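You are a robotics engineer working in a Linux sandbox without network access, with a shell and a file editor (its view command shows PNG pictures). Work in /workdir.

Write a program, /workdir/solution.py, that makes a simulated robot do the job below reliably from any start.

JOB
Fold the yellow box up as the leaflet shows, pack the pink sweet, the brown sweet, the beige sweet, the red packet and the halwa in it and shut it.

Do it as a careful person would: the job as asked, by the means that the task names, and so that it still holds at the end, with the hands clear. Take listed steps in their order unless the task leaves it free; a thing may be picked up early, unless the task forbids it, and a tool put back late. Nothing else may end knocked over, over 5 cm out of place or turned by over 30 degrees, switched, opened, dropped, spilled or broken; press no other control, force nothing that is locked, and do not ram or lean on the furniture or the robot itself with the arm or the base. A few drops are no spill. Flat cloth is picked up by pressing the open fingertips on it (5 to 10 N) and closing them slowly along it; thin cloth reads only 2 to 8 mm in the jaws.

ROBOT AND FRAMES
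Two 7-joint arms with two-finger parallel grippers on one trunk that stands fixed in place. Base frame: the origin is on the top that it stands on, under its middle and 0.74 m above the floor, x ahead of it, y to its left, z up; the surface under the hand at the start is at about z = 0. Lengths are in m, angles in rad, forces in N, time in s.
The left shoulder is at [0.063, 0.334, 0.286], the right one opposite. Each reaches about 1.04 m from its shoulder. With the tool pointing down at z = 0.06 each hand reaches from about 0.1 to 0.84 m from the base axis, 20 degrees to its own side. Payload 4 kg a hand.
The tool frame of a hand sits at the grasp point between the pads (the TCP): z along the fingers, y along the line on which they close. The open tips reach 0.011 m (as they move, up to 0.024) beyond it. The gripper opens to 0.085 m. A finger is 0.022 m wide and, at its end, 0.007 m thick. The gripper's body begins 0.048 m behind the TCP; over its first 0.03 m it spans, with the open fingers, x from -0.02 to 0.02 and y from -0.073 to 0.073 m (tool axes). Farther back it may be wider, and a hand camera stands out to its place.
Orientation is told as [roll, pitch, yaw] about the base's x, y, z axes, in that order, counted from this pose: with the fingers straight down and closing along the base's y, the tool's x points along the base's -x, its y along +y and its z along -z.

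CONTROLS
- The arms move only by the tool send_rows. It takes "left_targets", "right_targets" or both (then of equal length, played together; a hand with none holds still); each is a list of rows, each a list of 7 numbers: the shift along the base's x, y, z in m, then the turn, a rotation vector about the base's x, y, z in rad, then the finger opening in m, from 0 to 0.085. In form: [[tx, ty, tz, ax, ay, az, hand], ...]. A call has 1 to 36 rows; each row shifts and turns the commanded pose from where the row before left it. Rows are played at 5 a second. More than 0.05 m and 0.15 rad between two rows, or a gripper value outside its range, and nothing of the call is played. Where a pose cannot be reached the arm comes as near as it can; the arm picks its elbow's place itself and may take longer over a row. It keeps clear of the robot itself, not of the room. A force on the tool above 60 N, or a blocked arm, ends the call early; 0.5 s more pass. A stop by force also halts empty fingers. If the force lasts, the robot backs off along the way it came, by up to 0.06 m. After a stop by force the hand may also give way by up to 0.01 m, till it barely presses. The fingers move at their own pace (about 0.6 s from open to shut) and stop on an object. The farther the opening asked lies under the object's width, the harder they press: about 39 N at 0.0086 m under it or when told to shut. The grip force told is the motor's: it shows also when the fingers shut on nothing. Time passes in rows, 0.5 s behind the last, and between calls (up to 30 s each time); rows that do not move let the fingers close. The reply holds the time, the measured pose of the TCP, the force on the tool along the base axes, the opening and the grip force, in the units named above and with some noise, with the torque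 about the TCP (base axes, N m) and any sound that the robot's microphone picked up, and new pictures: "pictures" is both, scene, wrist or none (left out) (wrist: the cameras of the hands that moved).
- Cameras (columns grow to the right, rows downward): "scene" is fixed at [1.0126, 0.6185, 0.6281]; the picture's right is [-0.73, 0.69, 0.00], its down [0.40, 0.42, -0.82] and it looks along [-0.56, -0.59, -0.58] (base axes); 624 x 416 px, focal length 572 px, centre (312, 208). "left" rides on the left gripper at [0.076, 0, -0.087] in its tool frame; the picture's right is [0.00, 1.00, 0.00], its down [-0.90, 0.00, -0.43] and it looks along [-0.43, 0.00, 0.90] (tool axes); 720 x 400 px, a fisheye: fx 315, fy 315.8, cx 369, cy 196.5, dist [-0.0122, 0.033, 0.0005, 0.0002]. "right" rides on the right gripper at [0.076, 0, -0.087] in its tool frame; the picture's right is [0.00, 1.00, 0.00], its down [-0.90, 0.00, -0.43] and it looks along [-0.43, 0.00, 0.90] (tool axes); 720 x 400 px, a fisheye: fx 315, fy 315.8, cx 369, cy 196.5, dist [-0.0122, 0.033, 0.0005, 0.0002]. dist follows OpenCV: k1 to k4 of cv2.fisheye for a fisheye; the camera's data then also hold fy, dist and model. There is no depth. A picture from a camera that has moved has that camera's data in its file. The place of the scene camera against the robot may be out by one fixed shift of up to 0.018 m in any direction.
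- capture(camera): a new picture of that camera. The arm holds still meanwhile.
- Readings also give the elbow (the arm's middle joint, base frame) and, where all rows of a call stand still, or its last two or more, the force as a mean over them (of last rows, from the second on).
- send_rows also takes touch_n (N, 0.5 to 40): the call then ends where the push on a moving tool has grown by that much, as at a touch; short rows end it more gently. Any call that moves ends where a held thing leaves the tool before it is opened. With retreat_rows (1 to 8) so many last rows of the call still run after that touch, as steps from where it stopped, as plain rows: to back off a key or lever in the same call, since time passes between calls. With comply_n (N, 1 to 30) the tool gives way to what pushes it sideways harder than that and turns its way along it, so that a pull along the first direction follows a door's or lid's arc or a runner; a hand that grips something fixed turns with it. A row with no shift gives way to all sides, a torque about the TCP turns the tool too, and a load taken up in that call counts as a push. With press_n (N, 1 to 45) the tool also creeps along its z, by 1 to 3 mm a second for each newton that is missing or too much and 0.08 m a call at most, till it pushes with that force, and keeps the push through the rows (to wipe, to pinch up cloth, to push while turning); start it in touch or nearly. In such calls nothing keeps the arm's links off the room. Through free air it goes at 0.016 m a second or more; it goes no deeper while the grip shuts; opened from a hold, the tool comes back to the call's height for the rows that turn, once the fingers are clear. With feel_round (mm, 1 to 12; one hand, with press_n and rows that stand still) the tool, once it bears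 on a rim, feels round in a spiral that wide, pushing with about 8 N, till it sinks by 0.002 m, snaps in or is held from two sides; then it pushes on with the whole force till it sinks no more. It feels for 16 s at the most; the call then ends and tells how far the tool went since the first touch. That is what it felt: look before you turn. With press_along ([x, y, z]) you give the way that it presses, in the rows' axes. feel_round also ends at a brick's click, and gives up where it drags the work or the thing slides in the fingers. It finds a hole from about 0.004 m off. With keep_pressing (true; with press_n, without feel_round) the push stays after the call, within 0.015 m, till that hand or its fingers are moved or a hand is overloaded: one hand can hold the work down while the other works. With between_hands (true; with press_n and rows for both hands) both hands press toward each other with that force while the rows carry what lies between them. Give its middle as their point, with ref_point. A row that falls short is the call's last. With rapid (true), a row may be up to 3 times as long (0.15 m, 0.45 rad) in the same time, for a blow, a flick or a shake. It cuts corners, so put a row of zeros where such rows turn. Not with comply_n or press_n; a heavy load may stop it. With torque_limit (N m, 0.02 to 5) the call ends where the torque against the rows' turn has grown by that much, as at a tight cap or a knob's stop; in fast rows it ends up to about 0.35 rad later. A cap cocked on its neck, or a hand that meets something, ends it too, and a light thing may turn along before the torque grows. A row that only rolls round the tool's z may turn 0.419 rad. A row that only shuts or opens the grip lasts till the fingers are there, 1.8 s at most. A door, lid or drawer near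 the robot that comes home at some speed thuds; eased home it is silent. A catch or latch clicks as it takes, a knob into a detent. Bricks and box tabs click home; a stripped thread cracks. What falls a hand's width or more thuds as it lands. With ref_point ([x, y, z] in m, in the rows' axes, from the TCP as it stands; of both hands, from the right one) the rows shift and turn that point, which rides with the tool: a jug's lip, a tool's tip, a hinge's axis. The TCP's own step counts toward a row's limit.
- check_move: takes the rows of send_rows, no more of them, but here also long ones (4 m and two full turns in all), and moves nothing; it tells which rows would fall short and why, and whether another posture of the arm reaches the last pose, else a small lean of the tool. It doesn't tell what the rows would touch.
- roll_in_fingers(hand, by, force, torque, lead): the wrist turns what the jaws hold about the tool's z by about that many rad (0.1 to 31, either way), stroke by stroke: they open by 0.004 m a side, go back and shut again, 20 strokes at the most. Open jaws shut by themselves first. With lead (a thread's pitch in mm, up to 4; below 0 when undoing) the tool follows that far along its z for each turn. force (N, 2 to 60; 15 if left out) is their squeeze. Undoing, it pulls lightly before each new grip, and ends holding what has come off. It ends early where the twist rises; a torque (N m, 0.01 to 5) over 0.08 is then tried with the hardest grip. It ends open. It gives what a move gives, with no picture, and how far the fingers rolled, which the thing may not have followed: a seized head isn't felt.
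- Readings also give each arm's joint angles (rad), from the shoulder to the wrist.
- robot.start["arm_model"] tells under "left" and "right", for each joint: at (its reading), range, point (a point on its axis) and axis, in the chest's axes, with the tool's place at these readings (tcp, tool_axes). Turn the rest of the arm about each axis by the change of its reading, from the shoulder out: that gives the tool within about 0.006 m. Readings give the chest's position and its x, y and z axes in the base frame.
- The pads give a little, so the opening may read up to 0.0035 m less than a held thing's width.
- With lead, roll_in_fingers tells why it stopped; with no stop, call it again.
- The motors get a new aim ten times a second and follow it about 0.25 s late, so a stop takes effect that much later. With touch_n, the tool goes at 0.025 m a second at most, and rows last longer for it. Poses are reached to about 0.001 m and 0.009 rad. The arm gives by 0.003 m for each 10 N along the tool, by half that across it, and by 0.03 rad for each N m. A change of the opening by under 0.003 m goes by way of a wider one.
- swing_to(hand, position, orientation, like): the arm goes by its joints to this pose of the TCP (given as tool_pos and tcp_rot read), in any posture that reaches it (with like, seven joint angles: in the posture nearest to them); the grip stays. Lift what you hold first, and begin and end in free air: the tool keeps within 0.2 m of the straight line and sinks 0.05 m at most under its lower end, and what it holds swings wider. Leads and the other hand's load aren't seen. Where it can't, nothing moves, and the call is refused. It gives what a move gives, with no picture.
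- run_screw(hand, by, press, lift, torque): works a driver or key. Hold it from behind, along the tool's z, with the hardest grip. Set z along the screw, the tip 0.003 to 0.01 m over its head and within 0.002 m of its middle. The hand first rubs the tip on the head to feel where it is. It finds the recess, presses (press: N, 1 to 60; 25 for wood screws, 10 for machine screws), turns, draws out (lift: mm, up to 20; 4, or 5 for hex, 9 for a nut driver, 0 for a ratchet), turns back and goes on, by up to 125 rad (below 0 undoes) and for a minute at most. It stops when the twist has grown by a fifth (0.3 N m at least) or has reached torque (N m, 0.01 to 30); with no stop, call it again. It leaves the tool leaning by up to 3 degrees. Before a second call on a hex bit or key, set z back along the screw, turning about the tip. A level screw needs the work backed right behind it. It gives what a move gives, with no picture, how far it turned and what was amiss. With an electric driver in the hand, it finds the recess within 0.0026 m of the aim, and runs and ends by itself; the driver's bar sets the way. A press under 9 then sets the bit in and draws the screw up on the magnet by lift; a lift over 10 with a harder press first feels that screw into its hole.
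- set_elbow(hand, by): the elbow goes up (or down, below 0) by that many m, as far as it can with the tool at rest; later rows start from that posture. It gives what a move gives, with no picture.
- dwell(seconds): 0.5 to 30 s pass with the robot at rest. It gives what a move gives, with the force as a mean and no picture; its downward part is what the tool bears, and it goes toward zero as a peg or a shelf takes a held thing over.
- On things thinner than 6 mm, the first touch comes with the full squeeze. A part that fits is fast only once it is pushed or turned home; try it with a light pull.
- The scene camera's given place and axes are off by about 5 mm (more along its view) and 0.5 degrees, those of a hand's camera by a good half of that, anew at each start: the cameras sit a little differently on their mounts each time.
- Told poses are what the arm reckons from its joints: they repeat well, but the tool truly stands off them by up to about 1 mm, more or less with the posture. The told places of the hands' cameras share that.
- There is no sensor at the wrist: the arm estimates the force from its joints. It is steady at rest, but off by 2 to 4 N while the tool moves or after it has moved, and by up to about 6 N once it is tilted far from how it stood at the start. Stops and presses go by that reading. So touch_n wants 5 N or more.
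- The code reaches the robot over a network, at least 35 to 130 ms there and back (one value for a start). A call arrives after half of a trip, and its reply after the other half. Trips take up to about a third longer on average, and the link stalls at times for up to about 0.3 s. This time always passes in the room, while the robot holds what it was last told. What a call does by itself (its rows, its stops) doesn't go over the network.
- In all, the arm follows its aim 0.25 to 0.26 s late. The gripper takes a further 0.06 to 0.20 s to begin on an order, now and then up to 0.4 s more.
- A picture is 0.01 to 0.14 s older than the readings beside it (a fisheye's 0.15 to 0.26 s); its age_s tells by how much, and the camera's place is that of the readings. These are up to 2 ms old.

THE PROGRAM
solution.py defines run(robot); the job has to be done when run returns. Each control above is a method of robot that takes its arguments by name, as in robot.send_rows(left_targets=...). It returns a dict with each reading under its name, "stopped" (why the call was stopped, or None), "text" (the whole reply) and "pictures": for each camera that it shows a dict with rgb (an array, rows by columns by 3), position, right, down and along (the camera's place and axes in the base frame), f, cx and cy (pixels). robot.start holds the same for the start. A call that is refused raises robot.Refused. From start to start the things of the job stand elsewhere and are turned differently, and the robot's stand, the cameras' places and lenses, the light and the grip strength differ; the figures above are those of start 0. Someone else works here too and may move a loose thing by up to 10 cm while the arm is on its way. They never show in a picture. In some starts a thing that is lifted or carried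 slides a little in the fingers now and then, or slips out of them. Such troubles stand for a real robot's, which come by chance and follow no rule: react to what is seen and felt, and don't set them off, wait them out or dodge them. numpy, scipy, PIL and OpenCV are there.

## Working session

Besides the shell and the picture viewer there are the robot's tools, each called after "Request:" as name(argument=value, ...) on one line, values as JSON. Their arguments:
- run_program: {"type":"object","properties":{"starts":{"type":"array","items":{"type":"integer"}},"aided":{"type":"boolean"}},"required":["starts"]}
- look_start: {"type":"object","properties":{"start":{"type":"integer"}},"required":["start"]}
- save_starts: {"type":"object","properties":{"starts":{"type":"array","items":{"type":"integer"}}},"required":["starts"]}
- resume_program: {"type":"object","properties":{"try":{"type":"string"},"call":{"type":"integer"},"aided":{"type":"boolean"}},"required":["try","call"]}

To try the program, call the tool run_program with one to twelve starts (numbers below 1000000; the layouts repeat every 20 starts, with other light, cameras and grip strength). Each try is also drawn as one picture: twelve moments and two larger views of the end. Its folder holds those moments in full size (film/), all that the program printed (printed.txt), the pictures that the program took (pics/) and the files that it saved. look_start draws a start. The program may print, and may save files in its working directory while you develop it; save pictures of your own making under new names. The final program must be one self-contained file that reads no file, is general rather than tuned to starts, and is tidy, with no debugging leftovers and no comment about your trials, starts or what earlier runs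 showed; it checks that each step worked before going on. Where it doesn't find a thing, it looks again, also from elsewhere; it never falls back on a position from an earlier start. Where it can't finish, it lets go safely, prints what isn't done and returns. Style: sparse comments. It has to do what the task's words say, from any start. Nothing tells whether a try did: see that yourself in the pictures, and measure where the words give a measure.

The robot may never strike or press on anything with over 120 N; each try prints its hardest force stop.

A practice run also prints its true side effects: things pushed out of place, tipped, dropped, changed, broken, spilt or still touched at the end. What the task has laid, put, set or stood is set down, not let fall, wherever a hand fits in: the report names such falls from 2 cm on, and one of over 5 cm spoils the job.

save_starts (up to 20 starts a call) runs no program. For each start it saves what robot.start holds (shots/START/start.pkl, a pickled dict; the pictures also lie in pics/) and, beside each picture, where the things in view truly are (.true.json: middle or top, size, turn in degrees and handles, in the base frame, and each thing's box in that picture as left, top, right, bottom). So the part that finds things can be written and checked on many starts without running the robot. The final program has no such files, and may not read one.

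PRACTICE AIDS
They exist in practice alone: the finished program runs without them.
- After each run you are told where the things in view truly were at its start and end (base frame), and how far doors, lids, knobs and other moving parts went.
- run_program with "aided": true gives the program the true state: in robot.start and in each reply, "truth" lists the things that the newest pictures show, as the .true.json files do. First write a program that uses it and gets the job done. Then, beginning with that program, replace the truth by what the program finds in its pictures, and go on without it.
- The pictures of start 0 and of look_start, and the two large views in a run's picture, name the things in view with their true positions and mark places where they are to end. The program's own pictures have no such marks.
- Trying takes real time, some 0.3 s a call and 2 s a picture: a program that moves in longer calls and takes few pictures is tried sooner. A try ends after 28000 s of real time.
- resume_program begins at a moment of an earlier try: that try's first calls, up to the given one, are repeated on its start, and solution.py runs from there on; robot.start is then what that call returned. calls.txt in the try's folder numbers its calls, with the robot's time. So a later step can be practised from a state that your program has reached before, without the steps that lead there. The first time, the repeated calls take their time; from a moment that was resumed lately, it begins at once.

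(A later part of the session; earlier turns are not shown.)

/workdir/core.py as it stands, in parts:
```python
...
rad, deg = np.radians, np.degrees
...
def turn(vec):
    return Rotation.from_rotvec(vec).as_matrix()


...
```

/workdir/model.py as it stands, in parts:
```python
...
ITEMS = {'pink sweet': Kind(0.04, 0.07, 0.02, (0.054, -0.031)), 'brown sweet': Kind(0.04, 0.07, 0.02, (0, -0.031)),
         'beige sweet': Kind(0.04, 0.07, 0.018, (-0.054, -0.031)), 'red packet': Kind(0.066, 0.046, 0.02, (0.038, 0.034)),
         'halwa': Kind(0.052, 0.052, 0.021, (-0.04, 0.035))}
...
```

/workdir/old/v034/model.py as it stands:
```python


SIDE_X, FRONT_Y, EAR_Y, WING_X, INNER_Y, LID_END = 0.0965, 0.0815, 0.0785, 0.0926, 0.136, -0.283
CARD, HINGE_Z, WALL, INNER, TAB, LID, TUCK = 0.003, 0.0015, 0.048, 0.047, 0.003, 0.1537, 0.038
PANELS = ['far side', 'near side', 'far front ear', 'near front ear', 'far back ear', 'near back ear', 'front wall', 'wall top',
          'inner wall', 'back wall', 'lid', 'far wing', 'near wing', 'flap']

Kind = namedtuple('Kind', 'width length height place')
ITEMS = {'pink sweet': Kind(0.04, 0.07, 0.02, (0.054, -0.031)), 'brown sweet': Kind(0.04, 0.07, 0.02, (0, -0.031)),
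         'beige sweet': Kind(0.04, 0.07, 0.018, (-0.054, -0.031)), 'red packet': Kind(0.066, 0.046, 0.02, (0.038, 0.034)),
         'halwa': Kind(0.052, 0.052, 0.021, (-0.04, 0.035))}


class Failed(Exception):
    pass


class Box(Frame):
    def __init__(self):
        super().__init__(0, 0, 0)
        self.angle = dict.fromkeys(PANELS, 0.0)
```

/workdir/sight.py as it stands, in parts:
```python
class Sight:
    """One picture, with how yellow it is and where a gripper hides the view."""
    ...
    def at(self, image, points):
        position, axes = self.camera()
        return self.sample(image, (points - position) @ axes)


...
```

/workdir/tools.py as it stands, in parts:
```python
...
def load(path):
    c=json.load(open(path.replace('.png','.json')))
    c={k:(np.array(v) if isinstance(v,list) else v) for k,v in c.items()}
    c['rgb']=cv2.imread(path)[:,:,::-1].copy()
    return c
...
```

```bash
cd /workdir && cat lid.py pack.py exp.py dev.py eyes_true.py
```

```text
def ray(angle):
    return Z * np.sin(rad(angle)) - Y * np.cos(rad(angle))


def lid_hinge(wall):
    return np.array([0, -FRONT_Y, HINGE_Z]) + WALL * ray(wall)


def corner(box, point, force=(0, 0, 0)):
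    return pressing('right', box.tool(point, SLANT, x=-0.011), box.axes @ force)


def on_lid(box, wall, lid, radius, force=(0, 0, 0)):
    normal = -ray(wall + lid + 90)
    pose = against(box.tool(lid_hinge(wall) + radius * ray(wall + lid) + normal * CARD / 2, SLANT), box.axes @ normal)
    return pressing('right', pose, box.axes @ force)


def crease_lid(arms, eyes, box):
    """Creases the wings to stand by themselves, and the flap less, so that its spring will hold the lid."""
    lid_hold, view = attitude(-90, -8, 28), (-0.02, -0.29, 0.15)
    for side, name in SIDES.items():
        panel, crease = name + ' wing', Crease('right', box, (side * WING_X, -0.222), side * X, TUCK, ALONG)
        hold(arms, 'left', box, (-side * 0.045, -0.185), lid_hold, [side * 11, 0, -45], right=[box.tool(view, ALONG)])
        eyes.follow(box, [eyes.picture('right')])
        for attempt in attempts(4, f'the {panel} does not stay up'):
            arms.go('right', box.tool([side * 0.15, -0.28, 0.09], ALONG))
            if box.angle[panel] < 12:
                prise(arms, crease, 15 + attempt)
            else:
                arms.go('right', *arms.over('right', crease.at(4, TUCK + 0.008), 0.08))
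            fold_over(arms, crease, 175, 12, 6)
            inspect(arms, eyes, box, 'right', view, panel)
            if box.angle[panel] > 88:
                break
    crease = Crease('right', box, (0, LID_END), -Y, TUCK, attitude(-270))
    hold(arms, 'left', box, (0, -0.185), lid_hold, [0, -11, -45], right=[box.tool([0, -0.34, 0.1], crease.axes)])
    for attempt in attempts(4, 'the flap does not stay up'):
        if box.angle['flap'] < 12:
            prise(arms, crease, 16 + attempt)
        else:
            arms.go('right', *arms.over('right', crease.at(4, TUCK + 0.008), 0.08))
        fold_over(arms, crease, 97 + 3 * attempt, 7, 4)
        inspect(arms, eyes, box, 'right', (-0.02, -0.31, 0.12), 'flap')
        if box.angle['flap'] > 45:
            break


def hold_front(arms, box, force):
    top = box.tool([0, 0.087, 0.0495], LEFT_HOLD)
    arms.go('left', *arms.over('left', top.shifted(Z * 0.004), 0.08), *between(top, pressing('left', top, box.axes @ force), 0.008))
    return top


def lift_lid(arms, box):
    """Takes the standing flap between the fingers and swings the lid up by it."""
    flap = box.angle['flap']

    def pinch(lid, opening, off=0.0):
        point = lid_hinge(0) + LID * ray(lid) + (0.035 + off) * ray(lid + flap)
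        return Pose(box.world(point), box.axes @ attitude(-180, 0, lid + flap - 90), opening)
    arms.go('right', pinch(0, 0.03, 0.05), pinch(0, 0.03), pinch(0, 0.03), pinch(0, 0))
    peek('pinched')
    arms.go('right', *[pinch(a, 0) for a in range(4, 57, 4)])
    peek('lifted')
    arms.go('right', pinch(40, 0), pinch(28, 0), pinch(24, 0.04), pinch(24, 0.04), pinch(24, 0.04, 0.04))


def lever_back(arms, box):
    """Stands the lid up, then lifts the back wall by a push at the lid's root."""
    def at(wall, force):
        point = lid_hinge(wall) + [0, -0.0015, np.interp(wall, [30, 60], [0.009, 0.003])]
        return corner(box, point, -force * ray(wall) + min(3, wall / 3) * ray(wall + 90))
    hinge = lid_hinge(0)
    arms.go('right', corner(box, [0, -0.33, 0.13]), corner(box, [0, -0.33, 0.015]),
            *[corner(box, hinge + 0.138 * ray(a)) for a in range(6, 91, 6)])
    arms.go('right', corner(box, hinge + [0, -0.002, 0.02]), at(0, 0), step=0.02)
    arms.go('right', at(0, 5), at(0, 10), at(0, 13), at(0, 13), *[at(b, np.interp(b, [25, 65], [13, 3])) for b in range(4, 69, 4)])
    peek('back 68')
    arms.go('right', on_lid(box, 75, 50, 0.011), on_lid(box, 85, 50, 0.01), step=0.005)
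    arms.robot.dwell(seconds=4)
    peek('back up')
    arms.go('right', *[at(b, 0) for b in (70, 55, 40, 25)], corner(box, [0, -0.17, 0.03]))


def raise_back(arms, eyes, box):
    for _ in attempts(3, 'the back wall does not stay up'):
        hold_front(arms, box, [0, -7, -35])
        if box.angle['back wall'] + box.angle['lid'] < 10:
            lift_lid(arms, box)
        lever_back(arms, box)
        inspect(arms, eyes, box, 'left', (0, 0.14, 0.15), 'back wall', 'lid', axes=attitude(-90))
        if box.angle['back wall'] > 25:
            break


def shut(arms, eyes, box):
    """The right hand leans the back wall home; the left takes the lid's front edge in a fork and tucks the flap in."""
    def on_top(wall, slope, clear=0.0):
        return (lid_hinge(wall) + (LID - 0.022) * ray(slope) - (CARD / 2 + clear) * ray(slope + 90))[1:]

    def tuck(wall, slope, flap, push=0.0, clear=0.0):
        outer = lid_hinge(wall) + LID * ray(slope) + 0.022 * ray(slope + flap) - (CARD / 2 + clear) * ray(slope + flap + 90)
        return fork(box, 0, on_top(wall, slope, clear), outer[1:], [0, -push, -push / 2])

    def lower(slope, lean, opening):
        return fork(box, 0, on_top(89, slope), on_top(89, slope) + opening * ray(180 + lean)[1:], -2 * Z)

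    top = hold_front(arms, box, [0, -5, -25])
    arms.go('right', on_lid(box, 20, 30, 0.014), on_lid(box, 35, 35, 0.012))
    arms.go('right', on_lid(box, 50, 42, 0.012), on_lid(box, 70, 50, 0.011, 2 * ray(210)), on_lid(box, 90, 55, 0.008, 4 * ray(235)),
            step=0.005)
    arms.go('right', on_lid(box, 90, 65, 0.0, [0, 8, -18]), step=0.004)
    peek('firm')
    arms.go('left', top, top.shifted(box.axes @ [0, 0.01, 0.006]), top.shifted(box.axes @ [0, 0.05, 0.02]), step=0.012)
    inspect(arms, eyes, box, 'left', (0, 0.15, 0.14), 'back wall', 'lid', 'flap')
    wall, flap = box.angle['back wall'], box.angle['flap']
    slope = wall + box.angle['lid']
    first = tuck(wall, slope, flap, clear=0.012)
    arms.go('left', first.shifted(box.axes @ [0, 0.06, 0.03]), first.shifted(box.axes @ [0, 0.005, 0.02]), first)
    arms.go('left', tuck(wall, slope, flap), tuck(86, 158, 85, 2), tuck(87, 160, 108, 4), step=0.004)
    peek('bent')
    arms.insist('left', tuck(87, 164, 108, 4), tuck(87, 168, 108, 4), step=0.004)
    peek('tucked')
    arms.insist('left', lower(169, 25, 0.034), lower(170, 5, 0.034), step=0.004)
    arms.insist('left', lower(174, 0, 0.034), step=0.004)
    arms.insist('left', lower(177, 0, 0.02), lower(180, 0, 0.001), step=0.004)
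    arms.robot.dwell(seconds=2)
    peek('shut')
    arms.move(left=[lower(160, 0, 0.001), box.tool([0, 0.13, 0.13], ALONG)], right=arms.rise('right', 0.1) + [corner(box, [0, -0.16, 0.12])])
    arms.robot.dwell(seconds=5)
    inspect(arms, eyes, box, 'left', (0, 0.13, 0.13), 'back wall', 'lid')


GRIP_LEAN = 8
SQUEEZE = [0.002]


def over_item(item, tip_z, opening, lean=GRIP_LEAN):
    axes = turn(Z * item.yaw) @ attitude(-90, 0, lean)
    return Pose([*item.origin[:2], tip_z] - axes[:, 2] * tip_length(opening), axes, opening)


def pack_item(arms, eyes, box, name):
    kind = ITEMS[name]
    item = eyes.items[name]
    wide = min(0.085, kind.width + 0.022)
    arms.go('left', *arms.rise('left', 0.09), over_item(item, 0.1, wide))
    item = eyes.find_item(name, eyes.picture('left'))
    arms.go('left', over_item(item, 0.045, wide))
    item = eyes.find_item(name, eyes.picture('left'))
    arms.go('left', over_item(item, 0.03, wide), over_item(item, 0.0125, wide), step=0.008)
    arms.go('left', *[over_item(item, 0.0125, kind.width - SQUEEZE[0])] * 2)
    log('   grip', name, arms.width('left'), arms.reply['left_grasp_force'])
    place = Frame(*box.world([*kind.place, 0])[:2], box.yaw)
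    tight = kind.width - SQUEEZE[0]
    arms.go('left', over_item(item, 0.04, tight), over_item(item, 0.072, tight), over_item(place, 0.072, tight), step=0.03)
    eyes.find_item(name, eyes.picture('left'))
    arms.go('left', over_item(place, 0.0113, tight), step=0.01)
    arms.go('left', *[over_item(place, 0.0113, kind.width + 0.006)] * 2, over_item(place, 0.03, kind.width + 0.006), over_item(place, 0.1, kind.width + 0.006))
    eyes.find_item(name, eyes.picture('left'))


def pack(arms, eyes, box):
    for x, y in ((0.47, 0.22), (0.45, 0.36)):
        arms.go('left', Pose([x, y, 0.2], attitude(-90), 0.085))
        eyes.find_item('halwa', eyes.picture('left'))
    for name in ITEMS:
        pack_item(arms, eyes, box, name)
    inspect(arms, eyes, box, 'left', (0, 0.08, 0.14), axes=attitude(-90))


def get_ready(arms):
    posture = [0.2, 0.5, 0, 1.5, 0, 1.2, -1.2]
    ready = Pose([0.5, 0.2, 0.27], attitude(-90), 0)
    arms.move(left=[arms.aim['left'].opened(0)], right=[Pose([0.52, -0.2, 0.26], attitude(-180), 0)])
    try:
        arms.swing('left', ready, posture)
    except arms.robot.Refused as e:
        log('REFUSED', e)
        arms.go('left', Pose([0.5, 0.3, 0.33], attitude(-45), 0))
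        arms.swing('left', ready, posture)
    joints(arms)


def run(robot):
    arms, eyes, box = Arms(robot), Eyes(robot), Box()
    SQUEEZE[0] = [0.002, 0.004, 0.008][layout(robot) % 3]
    try:
        eyes.find_blank(box, [robot.start['pictures']['scene']])
        get_ready(arms)
        place_blank(arms, eyes, box)
        raise_sides(arms, eyes, box)
        turn_ears_in(arms, eyes, box)
        fold_front(arms, eyes, box)
        carry(arms, eyes, box, PACKING_PLACE)
        crease_lid(arms, eyes, box)
        raise_back(arms, eyes, box)
        pack(arms, eyes, box)
        shut(arms, eyes, box)
    except Failed as failure:
        log('FAILED', failure)
        print('Not done:', failure)
    log('real', time.time() - T0)
def run(robot):
    arms,eyes,box=resume(robot,{p:85 for p in PANELS[:6]})
    if is_mock(): box.put(0.58,-0.15,0); arms.aim['right']=box.tool([0,-0.03,0.06],RIGHT_HOLD)
    try:
        fold_front(arms, eyes, box)
        carry(arms, eyes, box, PACKING_PLACE)
        crease_lid(arms, eyes, box)
        raise_back(arms, eyes, box)
        pack(arms, eyes, box)
        shut(arms, eyes, box)
    except Failed as failure:
        log('FAILED', failure)
import time, sys, re, pickle
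LOG=open('log.txt','w'); T0=time.time()
np.set_printoptions(precision=4,suppress=True,linewidth=200)
def log(*a):
    print(*a,file=LOG); LOG.flush()
CUR={'n':0}; TRUTH={}; TRUE_ITEMS={}
def trace(arms,paths,options):
    r=arms.reply; s=''
    for h in (HANDS if r['stopped'] else paths):
        m=arms.pose(h); a=arms.aim[h]; B=CUR.get('box') or Frame(0,0,0)
        s+=' %s%s e%.0f F%s w%.1f'%(h[0],(B.local(m.tip())*1000).round().astype(int),np.linalg.norm(m.pos-a.pos)*1000,(arms.force(h)@B.axes).round().astype(int),arms.width(h)*1000)
    extra=[l for l in r['text'].split('\n') if not re.match(r'(left_|right_|chest|clock|left joints allow|right joints allow)',l)]
    log('  %.1f %s%s'%(r['clock'],[f.name for f in __import__('traceback').extract_stack() if f.name not in('go','move','insist','trace')][-1],s),' | '.join(e[:110] for e in extra))
def tname(p):
    return 'yellow box '+{'flap':'lid flap'}.get(p,p).replace('far','left').replace('near','right').replace(' wing',' lid wing')
def absorb(things):
    sweets=[t for t in things if t['name']=='sweet']
    for t in things:
        if t['name']!='sweet': TRUTH[t['name']]=t
        if t['name'] in ITEMS: TRUE_ITEMS[t['name']]=t
    for t in sweets:
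        if t['size'][2]<0.019: TRUE_ITEMS['beige sweet']=t
    two=[t for t in sweets if t['size'][2]>=0.019]
    if len(two)==2: TRUE_ITEMS['pink sweet'],TRUE_ITEMS['brown sweet']=two
    elif two and 'pink sweet' in TRUE_ITEMS:
        TRUE_ITEMS[min(('pink sweet','brown sweet'),key=lambda n:np.linalg.norm(np.subtract(TRUE_ITEMS[n]['centre'],two[0]['centre'])))]=two[0]
    if 'yellow box' in TRUTH:
        b=TRUTH['yellow box']; CUR['box']=Frame(b['centre'][0],b['centre'][1],wrap(rad(b['yaw']+180)))
def true_angles():
    return {p:TRUTH[tname(p)]['now'] if tname(p) in TRUTH else 0. for p in PANELS}
def state(tag):
    if 'yellow box' not in TRUTH: return log('#',tag)
    b=TRUTH['yellow box']; A=true_angles(); old=CUR.get('said',{})
    log('#',tag,'(%.0f %.0f %.0f t%d)'%(b['centre'][0]*1000,b['centre'][1]*1000,deg(CUR['box'].yaw),b['tilt']),' '.join('%s=%.0f'%(''.join(w[0] for w in p.split()) if ' ' in p else p,a) for p,a in A.items() if abs(a-old.get(p,0))>=1.5))
    CUR['said']={p:(a if abs(a-old.get(p,0))>=1.5 else old.get(p,0)) for p,a in A.items()}
def is_mock(): return type(CUR['robot']).__name__=='Mock'
def peek(tag,camera='scene'):
    if is_mock() or 'truth' not in CUR['robot'].start: return
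    absorb(CUR['robot'].capture(camera=camera).get('truth',[])); state(tag)
def record(kind,pictures,**more):
    if is_mock(): return
    CUR['n']+=1; b=CUR.get('box')
    pickle.dump(dict(kind=kind,pictures=pictures,pose=b and (*b.origin[:2],b.yaw),angles=true_angles(),items=dict(TRUE_ITEMS),**more),open('obs%03d.pkl'%CUR['n'],'wb'))
def joints(arms):
    log('   q',arms.reply['left_joint angles'],arms.reply['right_joint angles'])
def layout(robot):
    b=[t for t in robot.start['truth'] if t['name']=='yellow box'][0]
    return int(np.argmin(np.linalg.norm(np.array(LAYOUTS)-b['centre'][:2],axis=1)))
LAYOUTS=[[0.544, -0.019], [0.553, -0.084], [0.575, 0.099], [0.54, -0.046], [0.536, -0.065], [0.546, -0.129], [0.54, -0.089], [0.607, -0.142], [0.551, 0.004], [0.543, -0.017], [0.576, -0.124], [0.6, 0.009], [0.612, 0.002], [0.564, 0.013], [0.546, 0.046], [0.582, -0.095], [0.567, -0.145], [0.597, -0.001], [0.568, -0.037], [0.608, -0.094]]
def resume(robot,angles={},lift=True):
    arms,eyes,box=Arms(robot),Eyes.__new__(Eyes),Box()
    robot.start.setdefault('truth',[]); eyes.__init__(robot)
    for p,a in angles.items(): TRUTH.setdefault(tname(p),{'now':a})
    if not is_mock():
        for c in ('scene','left','right'): absorb(robot.capture(camera=c).get('truth',[]))
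    for h in HANDS:
        if arms.width(h)<0.004: arms.aim[h].opening=0
        if lift and arms.force(h)[2]>8:
            arms.go(h,arms.aim[h].shifted(Z*0.03),arms.aim[h].shifted(Z*0.06)); arms.resync(h)
    b=CUR['box']; box.put(*b.origin[:2],b.yaw); box.angle.update(true_angles()); state('resumed')
    return arms,eyes,box
class Eyes:
    def __init__(self,robot):
        self.robot=CUR['robot']=robot; absorb(robot.start['truth']); self.items={}; self.k=0
    def picture(self,hand):
        o=self.robot.capture(camera=hand)
        if not is_mock(): absorb(o.get('truth',[]))
        return dict(o['pictures'][hand],name=hand)
    def sync(self,box):
        b=CUR['box']; box.put(*b.origin[:2],b.yaw); box.angle.update(true_angles())
    def find_blank(self,box,pictures):
        record('blank',pictures); self.sync(box); state('blank'); self.k+=1
        if is_mock() and self.k>2: box.put(0.58,-0.15,0)
    def calibrate(self,box,pictures): record('calibrate',pictures)
    def follow(self,box,pictures,panels=()):
        if is_mock():
            for p in panels:
                if p.endswith(' ear') and 'side' in panels[0]: continue
                box.angle[p]={'flap':58,'inner wall':90,'front wall':48,'back wall':85 if 'flap' in panels else 45,'lid':71 if 'flap' in panels else 45}.get(p,87 if 'side' in p and len(panels)!=2 else 90)
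            return
        record('follow',pictures,panels=panels,before=(*box.origin[:2],box.yaw,dict(box.angle))); self.sync(box); state('LOOK '+','.join(panels))
    def find_item(self,name,picture):
        record('item',[picture],name=name)
        for n,t in TRUE_ITEMS.items():
            self.items[n]=Frame(*t['centre'][:2],0 if n=='halwa' else wrap(2*rad(t['yaw']+(0 if n=='red packet' else 90)))/2)
        t=TRUE_ITEMS[name]; log('# item',name,t['centre'],t['yaw'],t['tilt'],(CUR['box'].local(t['centre'])*1000).round())
        return self.items[name]
```

```bash
cd /workdir && cat t_cal.py t_fol.py tools.py mock.py lg.sh
```

```text
import pickle,glob,time,sys
exec(open('core.py').read()+open('model.py').read()+open('sight.py').read())
np.set_printoptions(precision=2,suppress=True,linewidth=200)
F=BoxFinder()
def draw(sight,state,reach=3):
    im=cv2.resize(sight.picture['rgb'][:,:,::-1],None,fx=2,fy=2,interpolation=cv2.INTER_CUBIC)
    e=F.edges(sight,state,reach); H,W=sight.yellow.shape
    uv=sight.sample(np.float32(np.dstack(np.meshgrid(np.arange(W),np.arange(H)))),e.rays) if len(e.rays) else []
    for p,s in zip(uv,e.strength): cv2.circle(im,(int(p[0]*2+1),int(p[1]*2+1)),2,(255,0,0) if s>0.25 else (0,0,255),-1)
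    return im
def calibrate(run):
    o=[o for o in (pickle.load(open(f,'rb')) for f in sorted(glob.glob(f'runs/{run}/obs*.pkl'))) if o['kind']=='calibrate'][0]
    mounts={h:np.zeros(6) for h in HANDS}
    sights=[Sight(p,mounts[p['name']]) for p in o['pictures']]
    st=np.r_[o['pose'],np.zeros(len(PLAN))]
    s0=F.refine(sights,st,0,(14,6))
    s1=F.refine(sights,s0,0,(8,4,3,2),list(mounts.values()))
    return o,mounts,sights,s0,s1
if __name__=='__main__':
  res={}
  for n in (0,2,4,7,11,18):
    t=time.time(); o,mounts,sights,s0,s1=calibrate(f'030_start{n}')
    u=np.array([1000,1000,deg(1)])
    print(n,'before',(s0[:3]-o['pose'])*u,'after',(s1[:3]-o['pose'])*u,np.array(F.score(sights,s1)),*[np.r_[deg(m[:3]),m[3:]*1000] for m in mounts.values()],'%.1fs'%(time.time()-t))
    for s in sights:
        fo=F.card.fold(s1,s.camera()); e=F.edges(s,s1,4); P=np.einsum('nij,nj->ni',fo[0][F.card.owner[e.chosen]],F.card.rim[e.chosen])+fo[1][F.card.owner[e.chosen]]
        for c,off,stg,p in zip(e.chosen,e.offsets,e.strength,P):
            if stg>0.4 and F.card.rim[c][2]>0.002: res.setdefault((PANELS[F.card.owner[c]].replace('far ','').replace('near ',''),round(abs(F.card.rim[c][0])*1000),round(F.card.rim[c][1]*1000)),[]).append(off*np.linalg.norm(p)/s.f*1000)
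  last=None
  for k in sorted(res):
    if len(res[k])<4: continue
    if k[0]!=last: print('\n'+k[0],end=': '); last=k[0]
    print('(%d,%d)%+.1f'%(k[1],k[2],np.median(res[k])),end=' ')
  cv2.imwrite('v/a.png',np.vstack([draw(s,s1)[:560] for s in sights[2:]]))
from t_cal import *
def short(p): return ''.join(w[0] for w in p.split()) if ' ' in p else p
EXPECT={'side':88,'ear':82,'inner wall':43,'front wall':50,'wing':102,'flap':59,'back wall':42,'lid':43}
ims=[]
for run in sys.argv[1:]:
    cal='030_start11' if run[:3] in('031','032','033','034') else run
    _,mounts,*_=calibrate(cal)
    for f in sorted(glob.glob(f'runs/{run}/obs*.pkl')):
        o=pickle.load(open(f,'rb'))
        if o['kind']!='follow': continue
        box=Box(); box.put(*o['before'][:3]); box.angle.update(o['before'][3])
        exp={p:(-30 if p.endswith(' ear') and 'side' in o['panels'][0] else [v for k,v in EXPECT.items() if p.endswith(k)][0]) for p in o['panels']}
        if len(exp)==4: exp={p:v for p,v in sorted(exp.items(),key=lambda kv:not kv[0].endswith('side'))}
        if o['panels']==('front wall',): exp={}; 
        if 'flap' in exp and len(exp)>1: exp={'back wall':88,'lid':68,'flap':59}
        sights=[Sight(p,mounts[p['name']]) for p in o['pictures']]
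        t=time.time(); ok=F.follow(box,sights,exp)
        if not ok: box.adopt(F.last)
        d=(box.state()[:3]-o['pose'])*[1000,1000,deg(1)]
        print(f[5:-4],ok,'%.1fs'%(time.time()-t),np.array(F.score(sights,box.state())),d.round(1),' '.join('%s=%.0f/%.0f'%(short(p),box.angle[p],a) for p,a in o['angles'].items() if p in exp or abs(a-box.angle[p])>4))
        im=draw(sights[0],box.state()); cv2.putText(im,f[5:-4],(5,40),0,1.2,(0,255,255),2); cv2.imwrite('v/f_%s_%s.png'%(run,f[-7:-4]),im)
import numpy as np, cv2, json, glob, pickle
def load(path):
    c=json.load(open(path.replace('.png','.json')))
    c={k:(np.array(v) if isinstance(v,list) else v) for k,v in c.items()}
    c['rgb']=cv2.imread(path)[:,:,::-1].copy()
    return c
def project(c,P):
    d=np.asarray(P,float)-c['position']
    x,y,z=d@c['right'],d@c['down'],d@c['along']
    if c.get('model')=='fisheye':
        r=np.hypot(x,y)+1e-12; t=np.arctan2(r,z); k=c['dist']
        td=t*(1+k[0]*t**2+k[1]*t**4+k[2]*t**6+k[3]*t**8)
        return np.stack([c['cx']+c['f']*td*x/r,c['cy']+c['fy']*td*y/r],-1)
    return np.stack([c['cx']+c['f']*x/z,c['cy']+c['f']*y/z],-1)
def ortho(c,o,psi,xr,yr,z,res):
    xs=np.arange(xr[0],xr[1],res); ys=np.arange(yr[0],yr[1],res)
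    Y,X=np.meshgrid(ys,xs)
    P=np.stack([o[0]+X*np.cos(psi)-Y*np.sin(psi),o[1]+X*np.sin(psi)+Y*np.cos(psi),X*0+z],-1)
    uv=project(c,P).astype(np.float32)
    return cv2.remap(c['rgb'],uv[...,0],uv[...,1],cv2.INTER_CUBIC)
def grid(im,xr,yr,res,step=0.02):
    im=im.copy()
    for x in np.arange(np.ceil(xr[0]/step)*step,xr[1],step):
        r=int(round((x-xr[0])/res)); im[r,::4]=(0,0,255); cv2.putText(im,'%d'%round(x*1000),(0,r),0,0.4,(255,255,255))
    for y in np.arange(np.ceil(yr[0]/step)*step,yr[1],step):
        r=int(round((y-yr[0])/res)); im[::4,min(r,im.shape[1]-1)]=(0,0,255); cv2.putText(im,'%d'%round(y*1000),(r,10),0,0.4,(255,255,255))
    return im
def save(n,im): cv2.imwrite(n,im[:,:,::-1])
import sys, pickle, json, numpy as np, runpy, os
from scipy.spatial.transform import Rotation as R
class Refused(Exception): pass
class Mock:
    Refused=Refused
    def __init__(s,n):
        s.start=pickle.load(open(f'/workdir/shots/{n}/start.pkl','rb'))
        s.start['truth']=sum([json.load(open(f'/workdir/shots/{n}/pics/000_{c}.true.json'))['things'] for c in ('scene',)],[])
        s.st=dict(s.start); s.t=0; s.calls=0; s.pics=0; s.track=[]; s.names={}
    def reply(s,stop=None):
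        s.calls+=1; s.st['clock']=s.t; s.st['stopped']=stop; s.st['text']='click' if s.names.get(s.calls-1)=='latch_front' else ''; s.st['pictures']={}; return dict(s.st)
    def send_rows(s,left_targets=None,right_targets=None,**k):
        if left_targets and right_targets: assert len(left_targets)==len(right_targets)
        n=len(left_targets or right_targets); assert 1<=n<=36
        for i in range(n):
            for h,rows in (('left',left_targets),('right',right_targets)):
                if not rows: continue
                r=rows[i]; json.dumps(r)
                assert np.linalg.norm(r[:3])<=0.05 and np.linalg.norm(r[3:6])<=0.15 and 0<=r[6]<=0.085,r
                s.st[h+'_tool_pos']=list(np.add(s.st[h+'_tool_pos'],r[:3]))
                s.st[h+'_tcp_rot']=list((R.from_rotvec(r[3:6])*R.from_euler('xyz',s.st[h+'_tcp_rot'])).as_euler('xyz'))
                s.st[h+'_grip_width']=r[6]
            s.track.append((s.calls,{h:(s.st[h+'_tool_pos'],s.st[h+'_tcp_rot'],s.st[h+'_grip_width']) for h in('left','right')}))
        json.dumps(k); s.t+=0.2*n+0.6; import traceback; s.names[s.calls]=[f.name for f in traceback.extract_stack() if f.name not in('go','move','insist','send_rows')][-1]
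        return s.reply('the force on the tool changed' if 'touch_n' in k else None)
    def swing_to(s,hand,position,orientation,like=None):
        s.st[hand+'_tool_pos']=position; s.st[hand+'_tcp_rot']=orientation; s.t+=4; return s.reply()
    def dwell(s,seconds): s.t+=seconds; return s.reply()
    def set_elbow(s,hand,by): return s.reply()
    def check_move(s,**k): return {'text':''}
    def capture(s,camera):
        s.pics+=1; return {'pictures':{camera:s.start['pictures'][camera]},'truth':s.start['truth'],'text':'','stopped':None}
if __name__=='__main__':
    os.makedirs('/tmp/m',exist_ok=True); os.chdir('/tmp/m')
    m=Mock(int(sys.argv[1])); runpy.run_path('/workdir/solution.py')['run'](m); print('ok: t=%.0f calls=%d pics=%d'%(m.t,m.calls,m.pics))
    pickle.dump(m.track,open('/tmp/m/track.pkl','wb'))
    import shape; sys.path.insert(0,'/workdir')
    worst={}
    for call,st in m.track:
        l,r=st['left'],st['right']
        if np.linalg.norm(np.subtract(l[0],r[0]))<0.3:
            g=shape.gap(l,r)
            if g[0]<worst.get(call,(0.015,))[0]: worst[call]=g+(np.round(l[0],3),np.round(r[0],3))
    for c,g in worst.items(): print('call',c+1,m.names[c],'gap %.0f'%(g[0]*1000),*g[1:])
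# compact log view: lg.sh run [from-pattern] [width]
sed -n "/${2:-.}/,\$p" runs/$1/log.txt | sed -E 's/ +/ /g; s/\[ /[/g; s/ w0\.0//g; s/; the commanded pose.*//; s/stopped in row/STOP/' | cut -c1-${3:-170}
```

```bash
cd /workdir && cat > /tmp/a.py <<'E'
import pickle,glob,cv2,numpy as np
ims=[]
for k in (12,13,14,15,16,17,18,19):
    o=pickle.load(open(f'runs/034_start11/obs{k:03d}.pkl','rb'))
    p=o['pictures'][0]; im=p['rgb'][:,:,::-1].copy(); cv2.putText(im,f"{k} {o.get('name')}",(5,25),0,0.8,(0,255,255),2); ims.append(im)
    print(k,o['kind'],o.get('name'),np.round(p['position'],3),np.round(p['along'],2))
print({n:(t['centre'],t['yaw'],t['size']) for n,t in o['items'].items()})
cv2.imwrite('v/a.png',np.vstack([np.hstack(ims[i:i+2]) for i in range(0,8,2)]))
E
python3 /tmp/a.py; python3 - <<'E'
import json
for n in range(20):
    T={}
    for c in ('scene','left','right'):
        for t in json.load(open(f'/workdir/shots/{n}/pics/000_{c}.true.json'))['things']:
            if 'yellow box ' in t['name']: continue
            T[(t['name'],tuple(t['centre']))]=t
    print(n,' | '.join('%s %.0f,%.0f %d'%(t['name'][:6],t['centre'][0]*1000,t['centre'][1]*1000,t['yaw']) for t in T.values()))
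print(list(T.values()))
E
```

```text
12 item halwa [0.469 0.297 0.285] [ 0.   -0.44 -0.9 ]
13 item halwa [0.449 0.437 0.286] [ 0.   -0.44 -0.9 ]
14 item pink sweet [0.207 0.472 0.192] [ 0.54 -0.12 -0.83]
15 item pink sweet [0.208 0.47  0.137] [ 0.54 -0.12 -0.83]
16 item pink sweet [0.627 0.012 0.173] [-0.   -0.55 -0.83]
17 item pink sweet [0.628 0.011 0.201] [-0.   -0.55 -0.83]
18 item brown sweet [0.302 0.45  0.198] [ 0.54 -0.13 -0.83]
19 item brown sweet [0.303 0.45  0.143] [ 0.54 -0.13 -0.83]
{'red packet': ([0.416, 0.339, 0.014], -13.0, [0.066, 0.046, 0.02]), 'halwa': ([0.318, 0.361, 0.015], -103.0, [0.052, 0.052, 0.021]), 'beige sweet': ([0.481, 0.408, 0.013], -13.0, [0.07, 0.04, 0.018]), 'pink sweet': ([0.629, -0.077, 0.013], -90.0, [0.07, 0.04, 0.02]), 'brown sweet': ([0.389, 0.429, 0.014], -13.0, [0.07, 0.04, 0.02])}
0 yellow 544,-19 -167 | sweet 582,283 -177 | sweet 487,277 -177 | sweet 392,272 -177 | red pa 436,356 -177 | halwa 535,362 93 | sweet  224,-55 93 | sweet  488,319 93
1 yellow 553,-84 -152 | sweet 465,377 179 | sweet 370,378 179 | sweet 275,380 179 | red pa 324,461 179 | halwa 424,459 89 | sweet  373,420 89 | sweet  265,-82 97
2 yellow 575,99 -36 | sweet 558,490 180 | sweet 463,490 180 | sweet 368,490 180 | red pa 416,572 180 | halwa 516,572 90 | sweet  268,14 75 | sweet  466,532 90
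3 yellow 540,-46 171 | sweet 517,307 154 | sweet 432,348 154 | sweet 347,390 154 | red pa 426,443 154 | halwa 516,399 64 | sweet  196,-7 89 | sweet  453,385 64
4 yellow 536,-65 -170 | sweet 610,363 -126 | sweet 554,286 -126 | sweet 499,209 -126 | red pa 460,296 -126 | halwa 519,377 144 | sweet  217,-54 86 | sweet  522,313 144
5 yellow 546,-129 171 | sweet 453,347 -25 | sweet 539,307 -25 | sweet 626,268 -25 | red pa 548,213 -25 | halwa 457,255 -115 | sweet  285,-135 87 | sweet  519,270 -115
6 yellow 540,-89 -170 | sweet 550,163 104 | sweet 527,255 104 | sweet 503,347 104 | red pa 594,321 104 | halwa 619,225 14 | sweet  235,-190 92 | sweet  568,263 14
7 yellow 607,-142 -172 | sweet 489,341 -10 | sweet 582,325 -10 | sweet 676,308 -10 | red pa 614,236 -10 | halwa 516,253 -100 | sweet  270,-172 101 | sweet  572,284 -100
8 yellow 551,4 -151 | sweet 476,461 -76 | sweet 498,368 -76 | sweet 520,276 -76 | red pa 429,303 -76 | halwa 406,401 -166 | sweet  259,-50 97 | sweet  456,361 -166
9 yellow 543,-17 -147 | sweet 426,342 73 | sweet 453,432 73 | sweet 481,523 73 | red pa 546,453 73 | halwa 516,358 -17 | sweet  221,1 84 | sweet  493,417 -17
10 yellow 576,-124 -167 | sweet 374,310 -25 | sweet 459,269 -25 | sweet 545,229 -25 | red pa 467,175 -25 | halwa 377,218 -115 | sweet  276,-160 94 | sweet  439,232 -115
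11 yellow 600,9 149 | sweet 296,451 -13 | sweet 389,429 -13 | sweet 481,408 -13 | red pa 416,339 -13 | halwa 318,361 -103 | sweet  263,-7 78 | sweet  376,389 -103
12 yellow 612,2 -171 | sweet 491,262 130 | sweet 430,335 130 | sweet 369,408 130 | red pa 463,424 130 | halwa 527,347 40 | sweet  464,360 40 | sweet  250,-98 98
13 yellow 564,13 152 | sweet 621,271 -179 | sweet 526,270 -179 | sweet 431,269 -179 | red pa 478,351 -179 | halwa 578,353 91 | sweet  248,-42 75 | sweet  528,312 91
14 yellow 546,46 168 | sweet 539,415 173 | sweet 445,428 173 | sweet 351,440 173 | red pa 409,515 173 | halwa 508,502 83 | sweet  196,-29 80 | sweet  453,469 83
15 yellow 582,-95 -164 | sweet 449,192 82 | sweet 462,286 82 | sweet 476,380 82 | red pa 550,321 82 | halwa 536,222 -8 | sweet  275,-198 88 | sweet  503,277 -8
16 yellow 567,-145 -153 | sweet 357,188 91 | sweet 355,283 91 | sweet 352,378 91 | red pa 436,331 91 | halwa 438,231 1 | sweet  274,-142 99 | sweet  397,281 1
17 yellow 597,-1 173 | sweet 470,512 -27 | sweet 555,469 -27 | sweet 640,426 -27 | red pa 560,375 -27 | halwa 470,420 -117 | sweet  263,19 86 | sweet  533,433 -117
18 yellow 568,-37 -157 | sweet 434,412 -60 | sweet 482,330 -60 | sweet 530,248 -60 | red pa 435,248 -60 | halwa 384,334 -150 | sweet  284,-150 98 | sweet  444,311 -150
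19 yellow 608,-94 174 | sweet 351,197 72 | sweet 380,287 72 | sweet 410,377 72 | red pa 473,306 72 | halwa 442,211 -18 | sweet  419,271 -18 | sweet  263,-184 99
[{'name': 'yellow box', 'centre': [0.608, -0.094, 0.002], 'size': [0.193, 0.163, 0.003], 'yaw': 174.0, 'tilt': 0, 'foot_top_z': [0.0, 0.003], 'box': [255, 199, 360, 304]}, {'name': 'sweet', 'centre': [0.351, 0.197, 0.014], 'size': [0.07, 0.04, 0.02], 'yaw': 72.0, 'tilt': 0, 'foot_top_z': [0.004, 0.024], 'box': [476, 78, 536, 126]}, {'name': 'sweet', 'centre': [0.38, 0.287, 0.014], 'size': [0.07, 0.04, 0.02], 'yaw': 72.0, 'tilt': 0, 'foot_top_z': [0.004, 0.024], 'box': [530, 104, 583, 151]}, {'name': 'sweet', 'centre': [0.41, 0.377, 0.013], 'size': [0.07, 0.04, 0.018], 'yaw': 72.0, 'tilt': 0, 'foot_top_z': [0.004, 0.022], 'box': [575, 130, 618, 170]}, {'name': 'red packet', 'centre': [0.473, 0.306, 0.014], 'size': [0.066, 0.046, 0.02], 'yaw': 72.0, 'tilt': 0, 'foot_top_z': [0.004, 0.024], 'box': [532, 165, 578, 207]}, {'name': 'halwa', 'centre': [0.442, 0.211, 0.015], 'size': [0.052, 0.052, 0.021], 'yaw': -18.0, 'tilt': 0, 'foot_top_z': [0.004, 0.025], 'box': [490, 147, 526, 185]}, {'name': 'sweet tray', 'centre': [0.419, 0.271, 0.005], 'size': [0.19, 0.3, 0.009], 'yaw': -18.0, 'tilt': 0, 'foot_top_z': [0.0, 0.009], 'box': [429, 47, 627, 231]}, {'name': 'sweet box leaflet', 'centre': [0.263, -0.184, 0.133], 'size': [0.42, 0.193, 0.265], 'yaw': 99.0, 'tilt': 0, 'foot_top_z': [0.0, 0.265], 'box': [-2, -175, 391, 157]}]
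```

View /workdir/v/a.png

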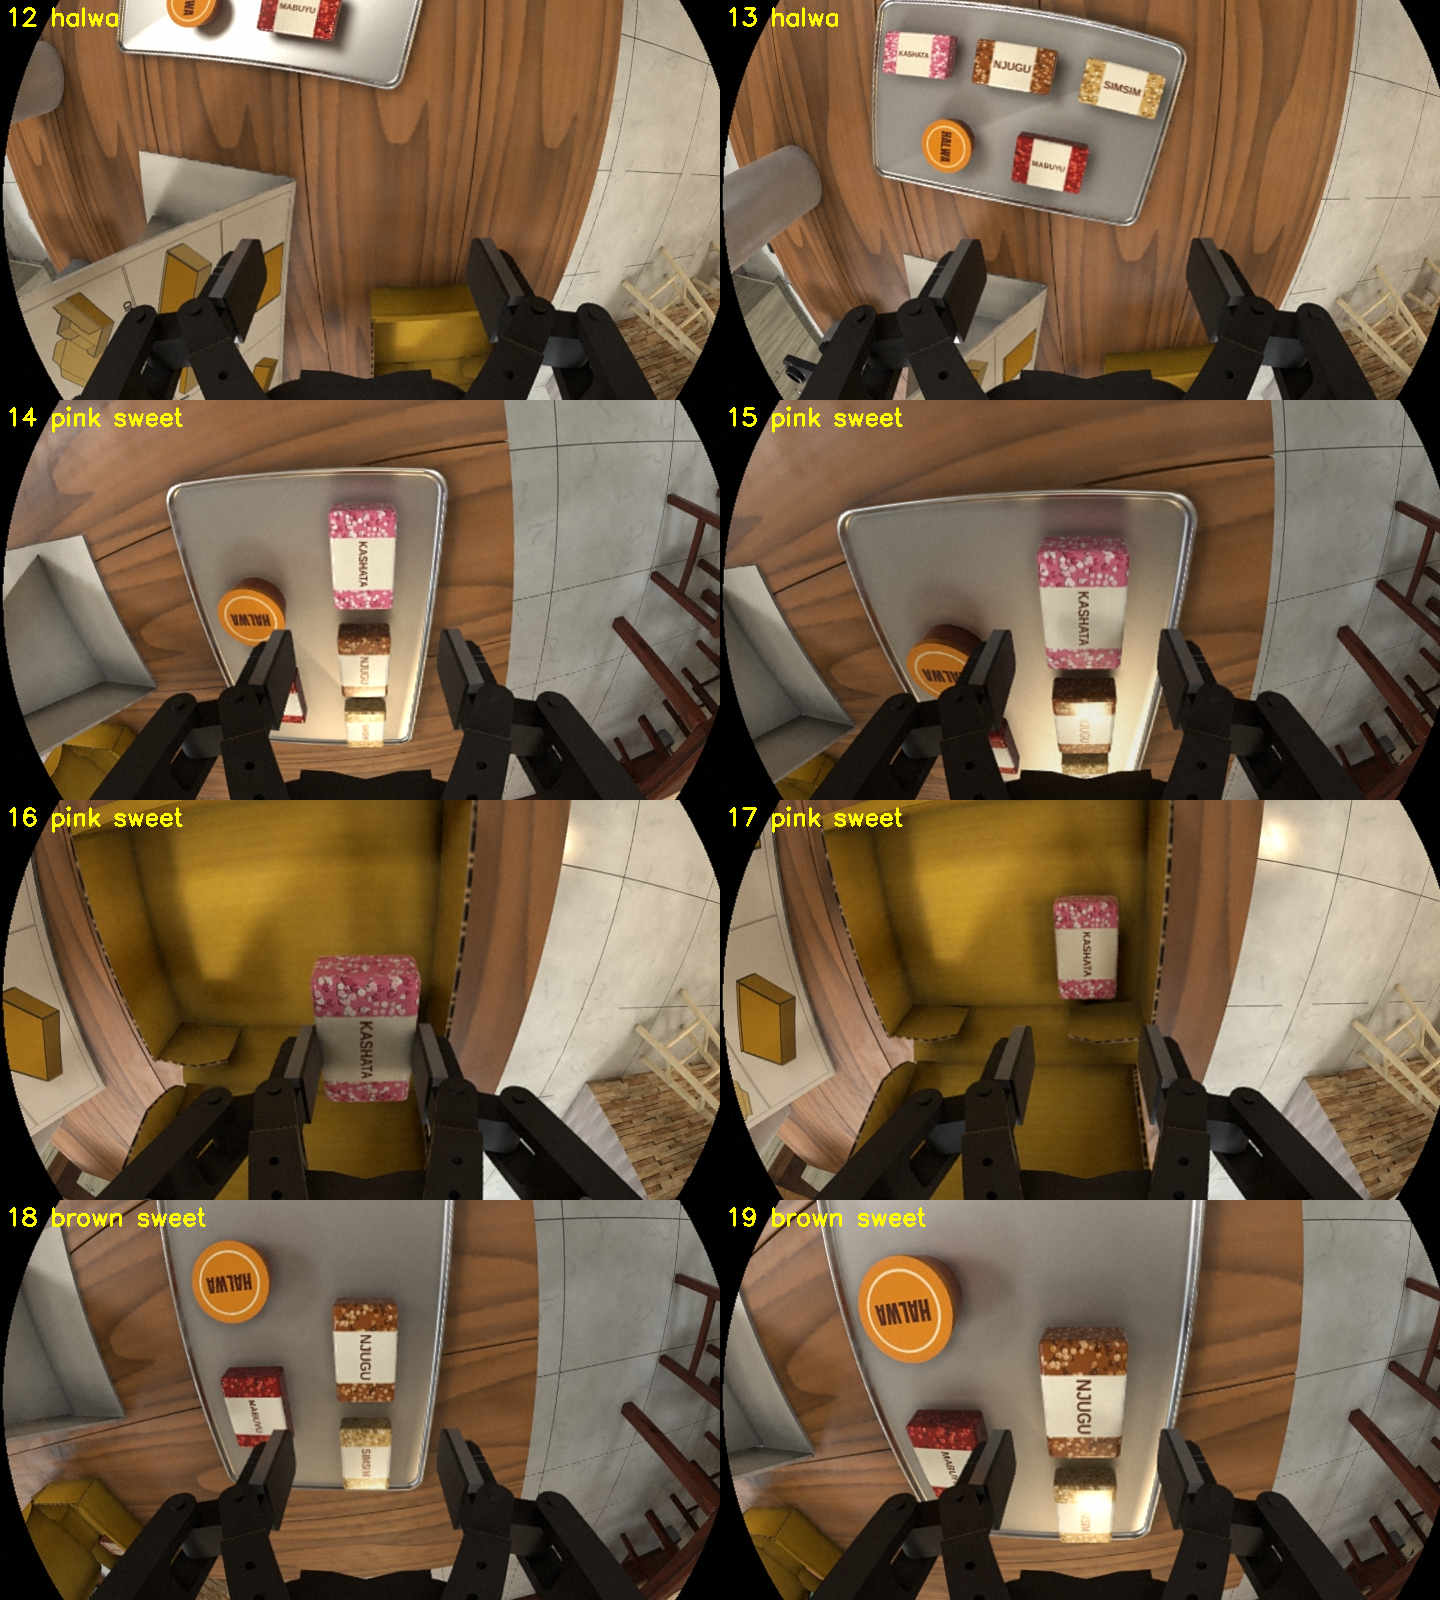

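```bash
cd /workdir && cat > itemdata.py <<'E'
import pickle,glob,json,os
exec(open('core.py').read()+open('model.py').read()+open('sight.py').read())
np.set_printoptions(precision=2,suppress=True,linewidth=200)
def start_views():
    for n in range(20):
        st=pickle.load(open(f'shots/{n}/start.pkl','rb'))
        T=json.load(open(f'shots/{n}/pics/000_scene.true.json'))['things']
        sw=[t for t in T if t['name']=='sweet']
        it=dict(zip(('pink sweet','brown sweet','beige sweet'),sw)); it.update({t['name']:t for t in T if t['name'] in ITEMS})
        for c in ('left','right','scene'): yield f'{n}{c[0]}',st['pictures'][c],it,None
def run_views(pat):
    for f in sorted(glob.glob(f'runs/{pat}/obs*.pkl')):
        o=pickle.load(open(f,'rb'))
        if o['kind']=='item': yield f[5:-4].replace('_start','_').replace('/obs','_'),o['pictures'][0],o['items'],o
def crop(s,t,half=0.05,res=0.0005,image=None):
    g=np.arange(-half,half,res)+res/2
    P=np.stack(np.broadcast_arrays(g[None,:],-g[:,None],0),-1)@turn(Z*rad(t['yaw'])).T+[*t['centre'][:2],t['centre'][2]+t['size'][2]/2]
    return s.at(s.rgb if image is None else image,P)
E
cat > /tmp/a.py <<'E'
exec(open('itemdata.py').read())
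rows=[]
for tag,p,it,o in list(run_views('034_start11'))[1:2]+[v for v in start_views() if v[0][-1]=='l'][:20]:
    s=Sight(p,np.zeros(6)); r=[crop(s,it[n],res=0.0007) for n in ITEMS]
    if min(c.mean() for c in r)>25: rows.append(np.hstack(r))
print(len(rows)); rows=rows[:16]
while len(rows)%2: rows.append(rows[0]*0)
cv2.imwrite('v/a.png',np.vstack([np.hstack(rows[i:i+2]) for i in range(0,len(rows),2)])[:,:,::-1])
E
python3 /tmp/a.py
```

```text
20[ WARN:0@1.073] global loadsave.cpp:1063 imwrite_ Unsupported depth image for selected encoder is fallbacked to CV_8U.
```

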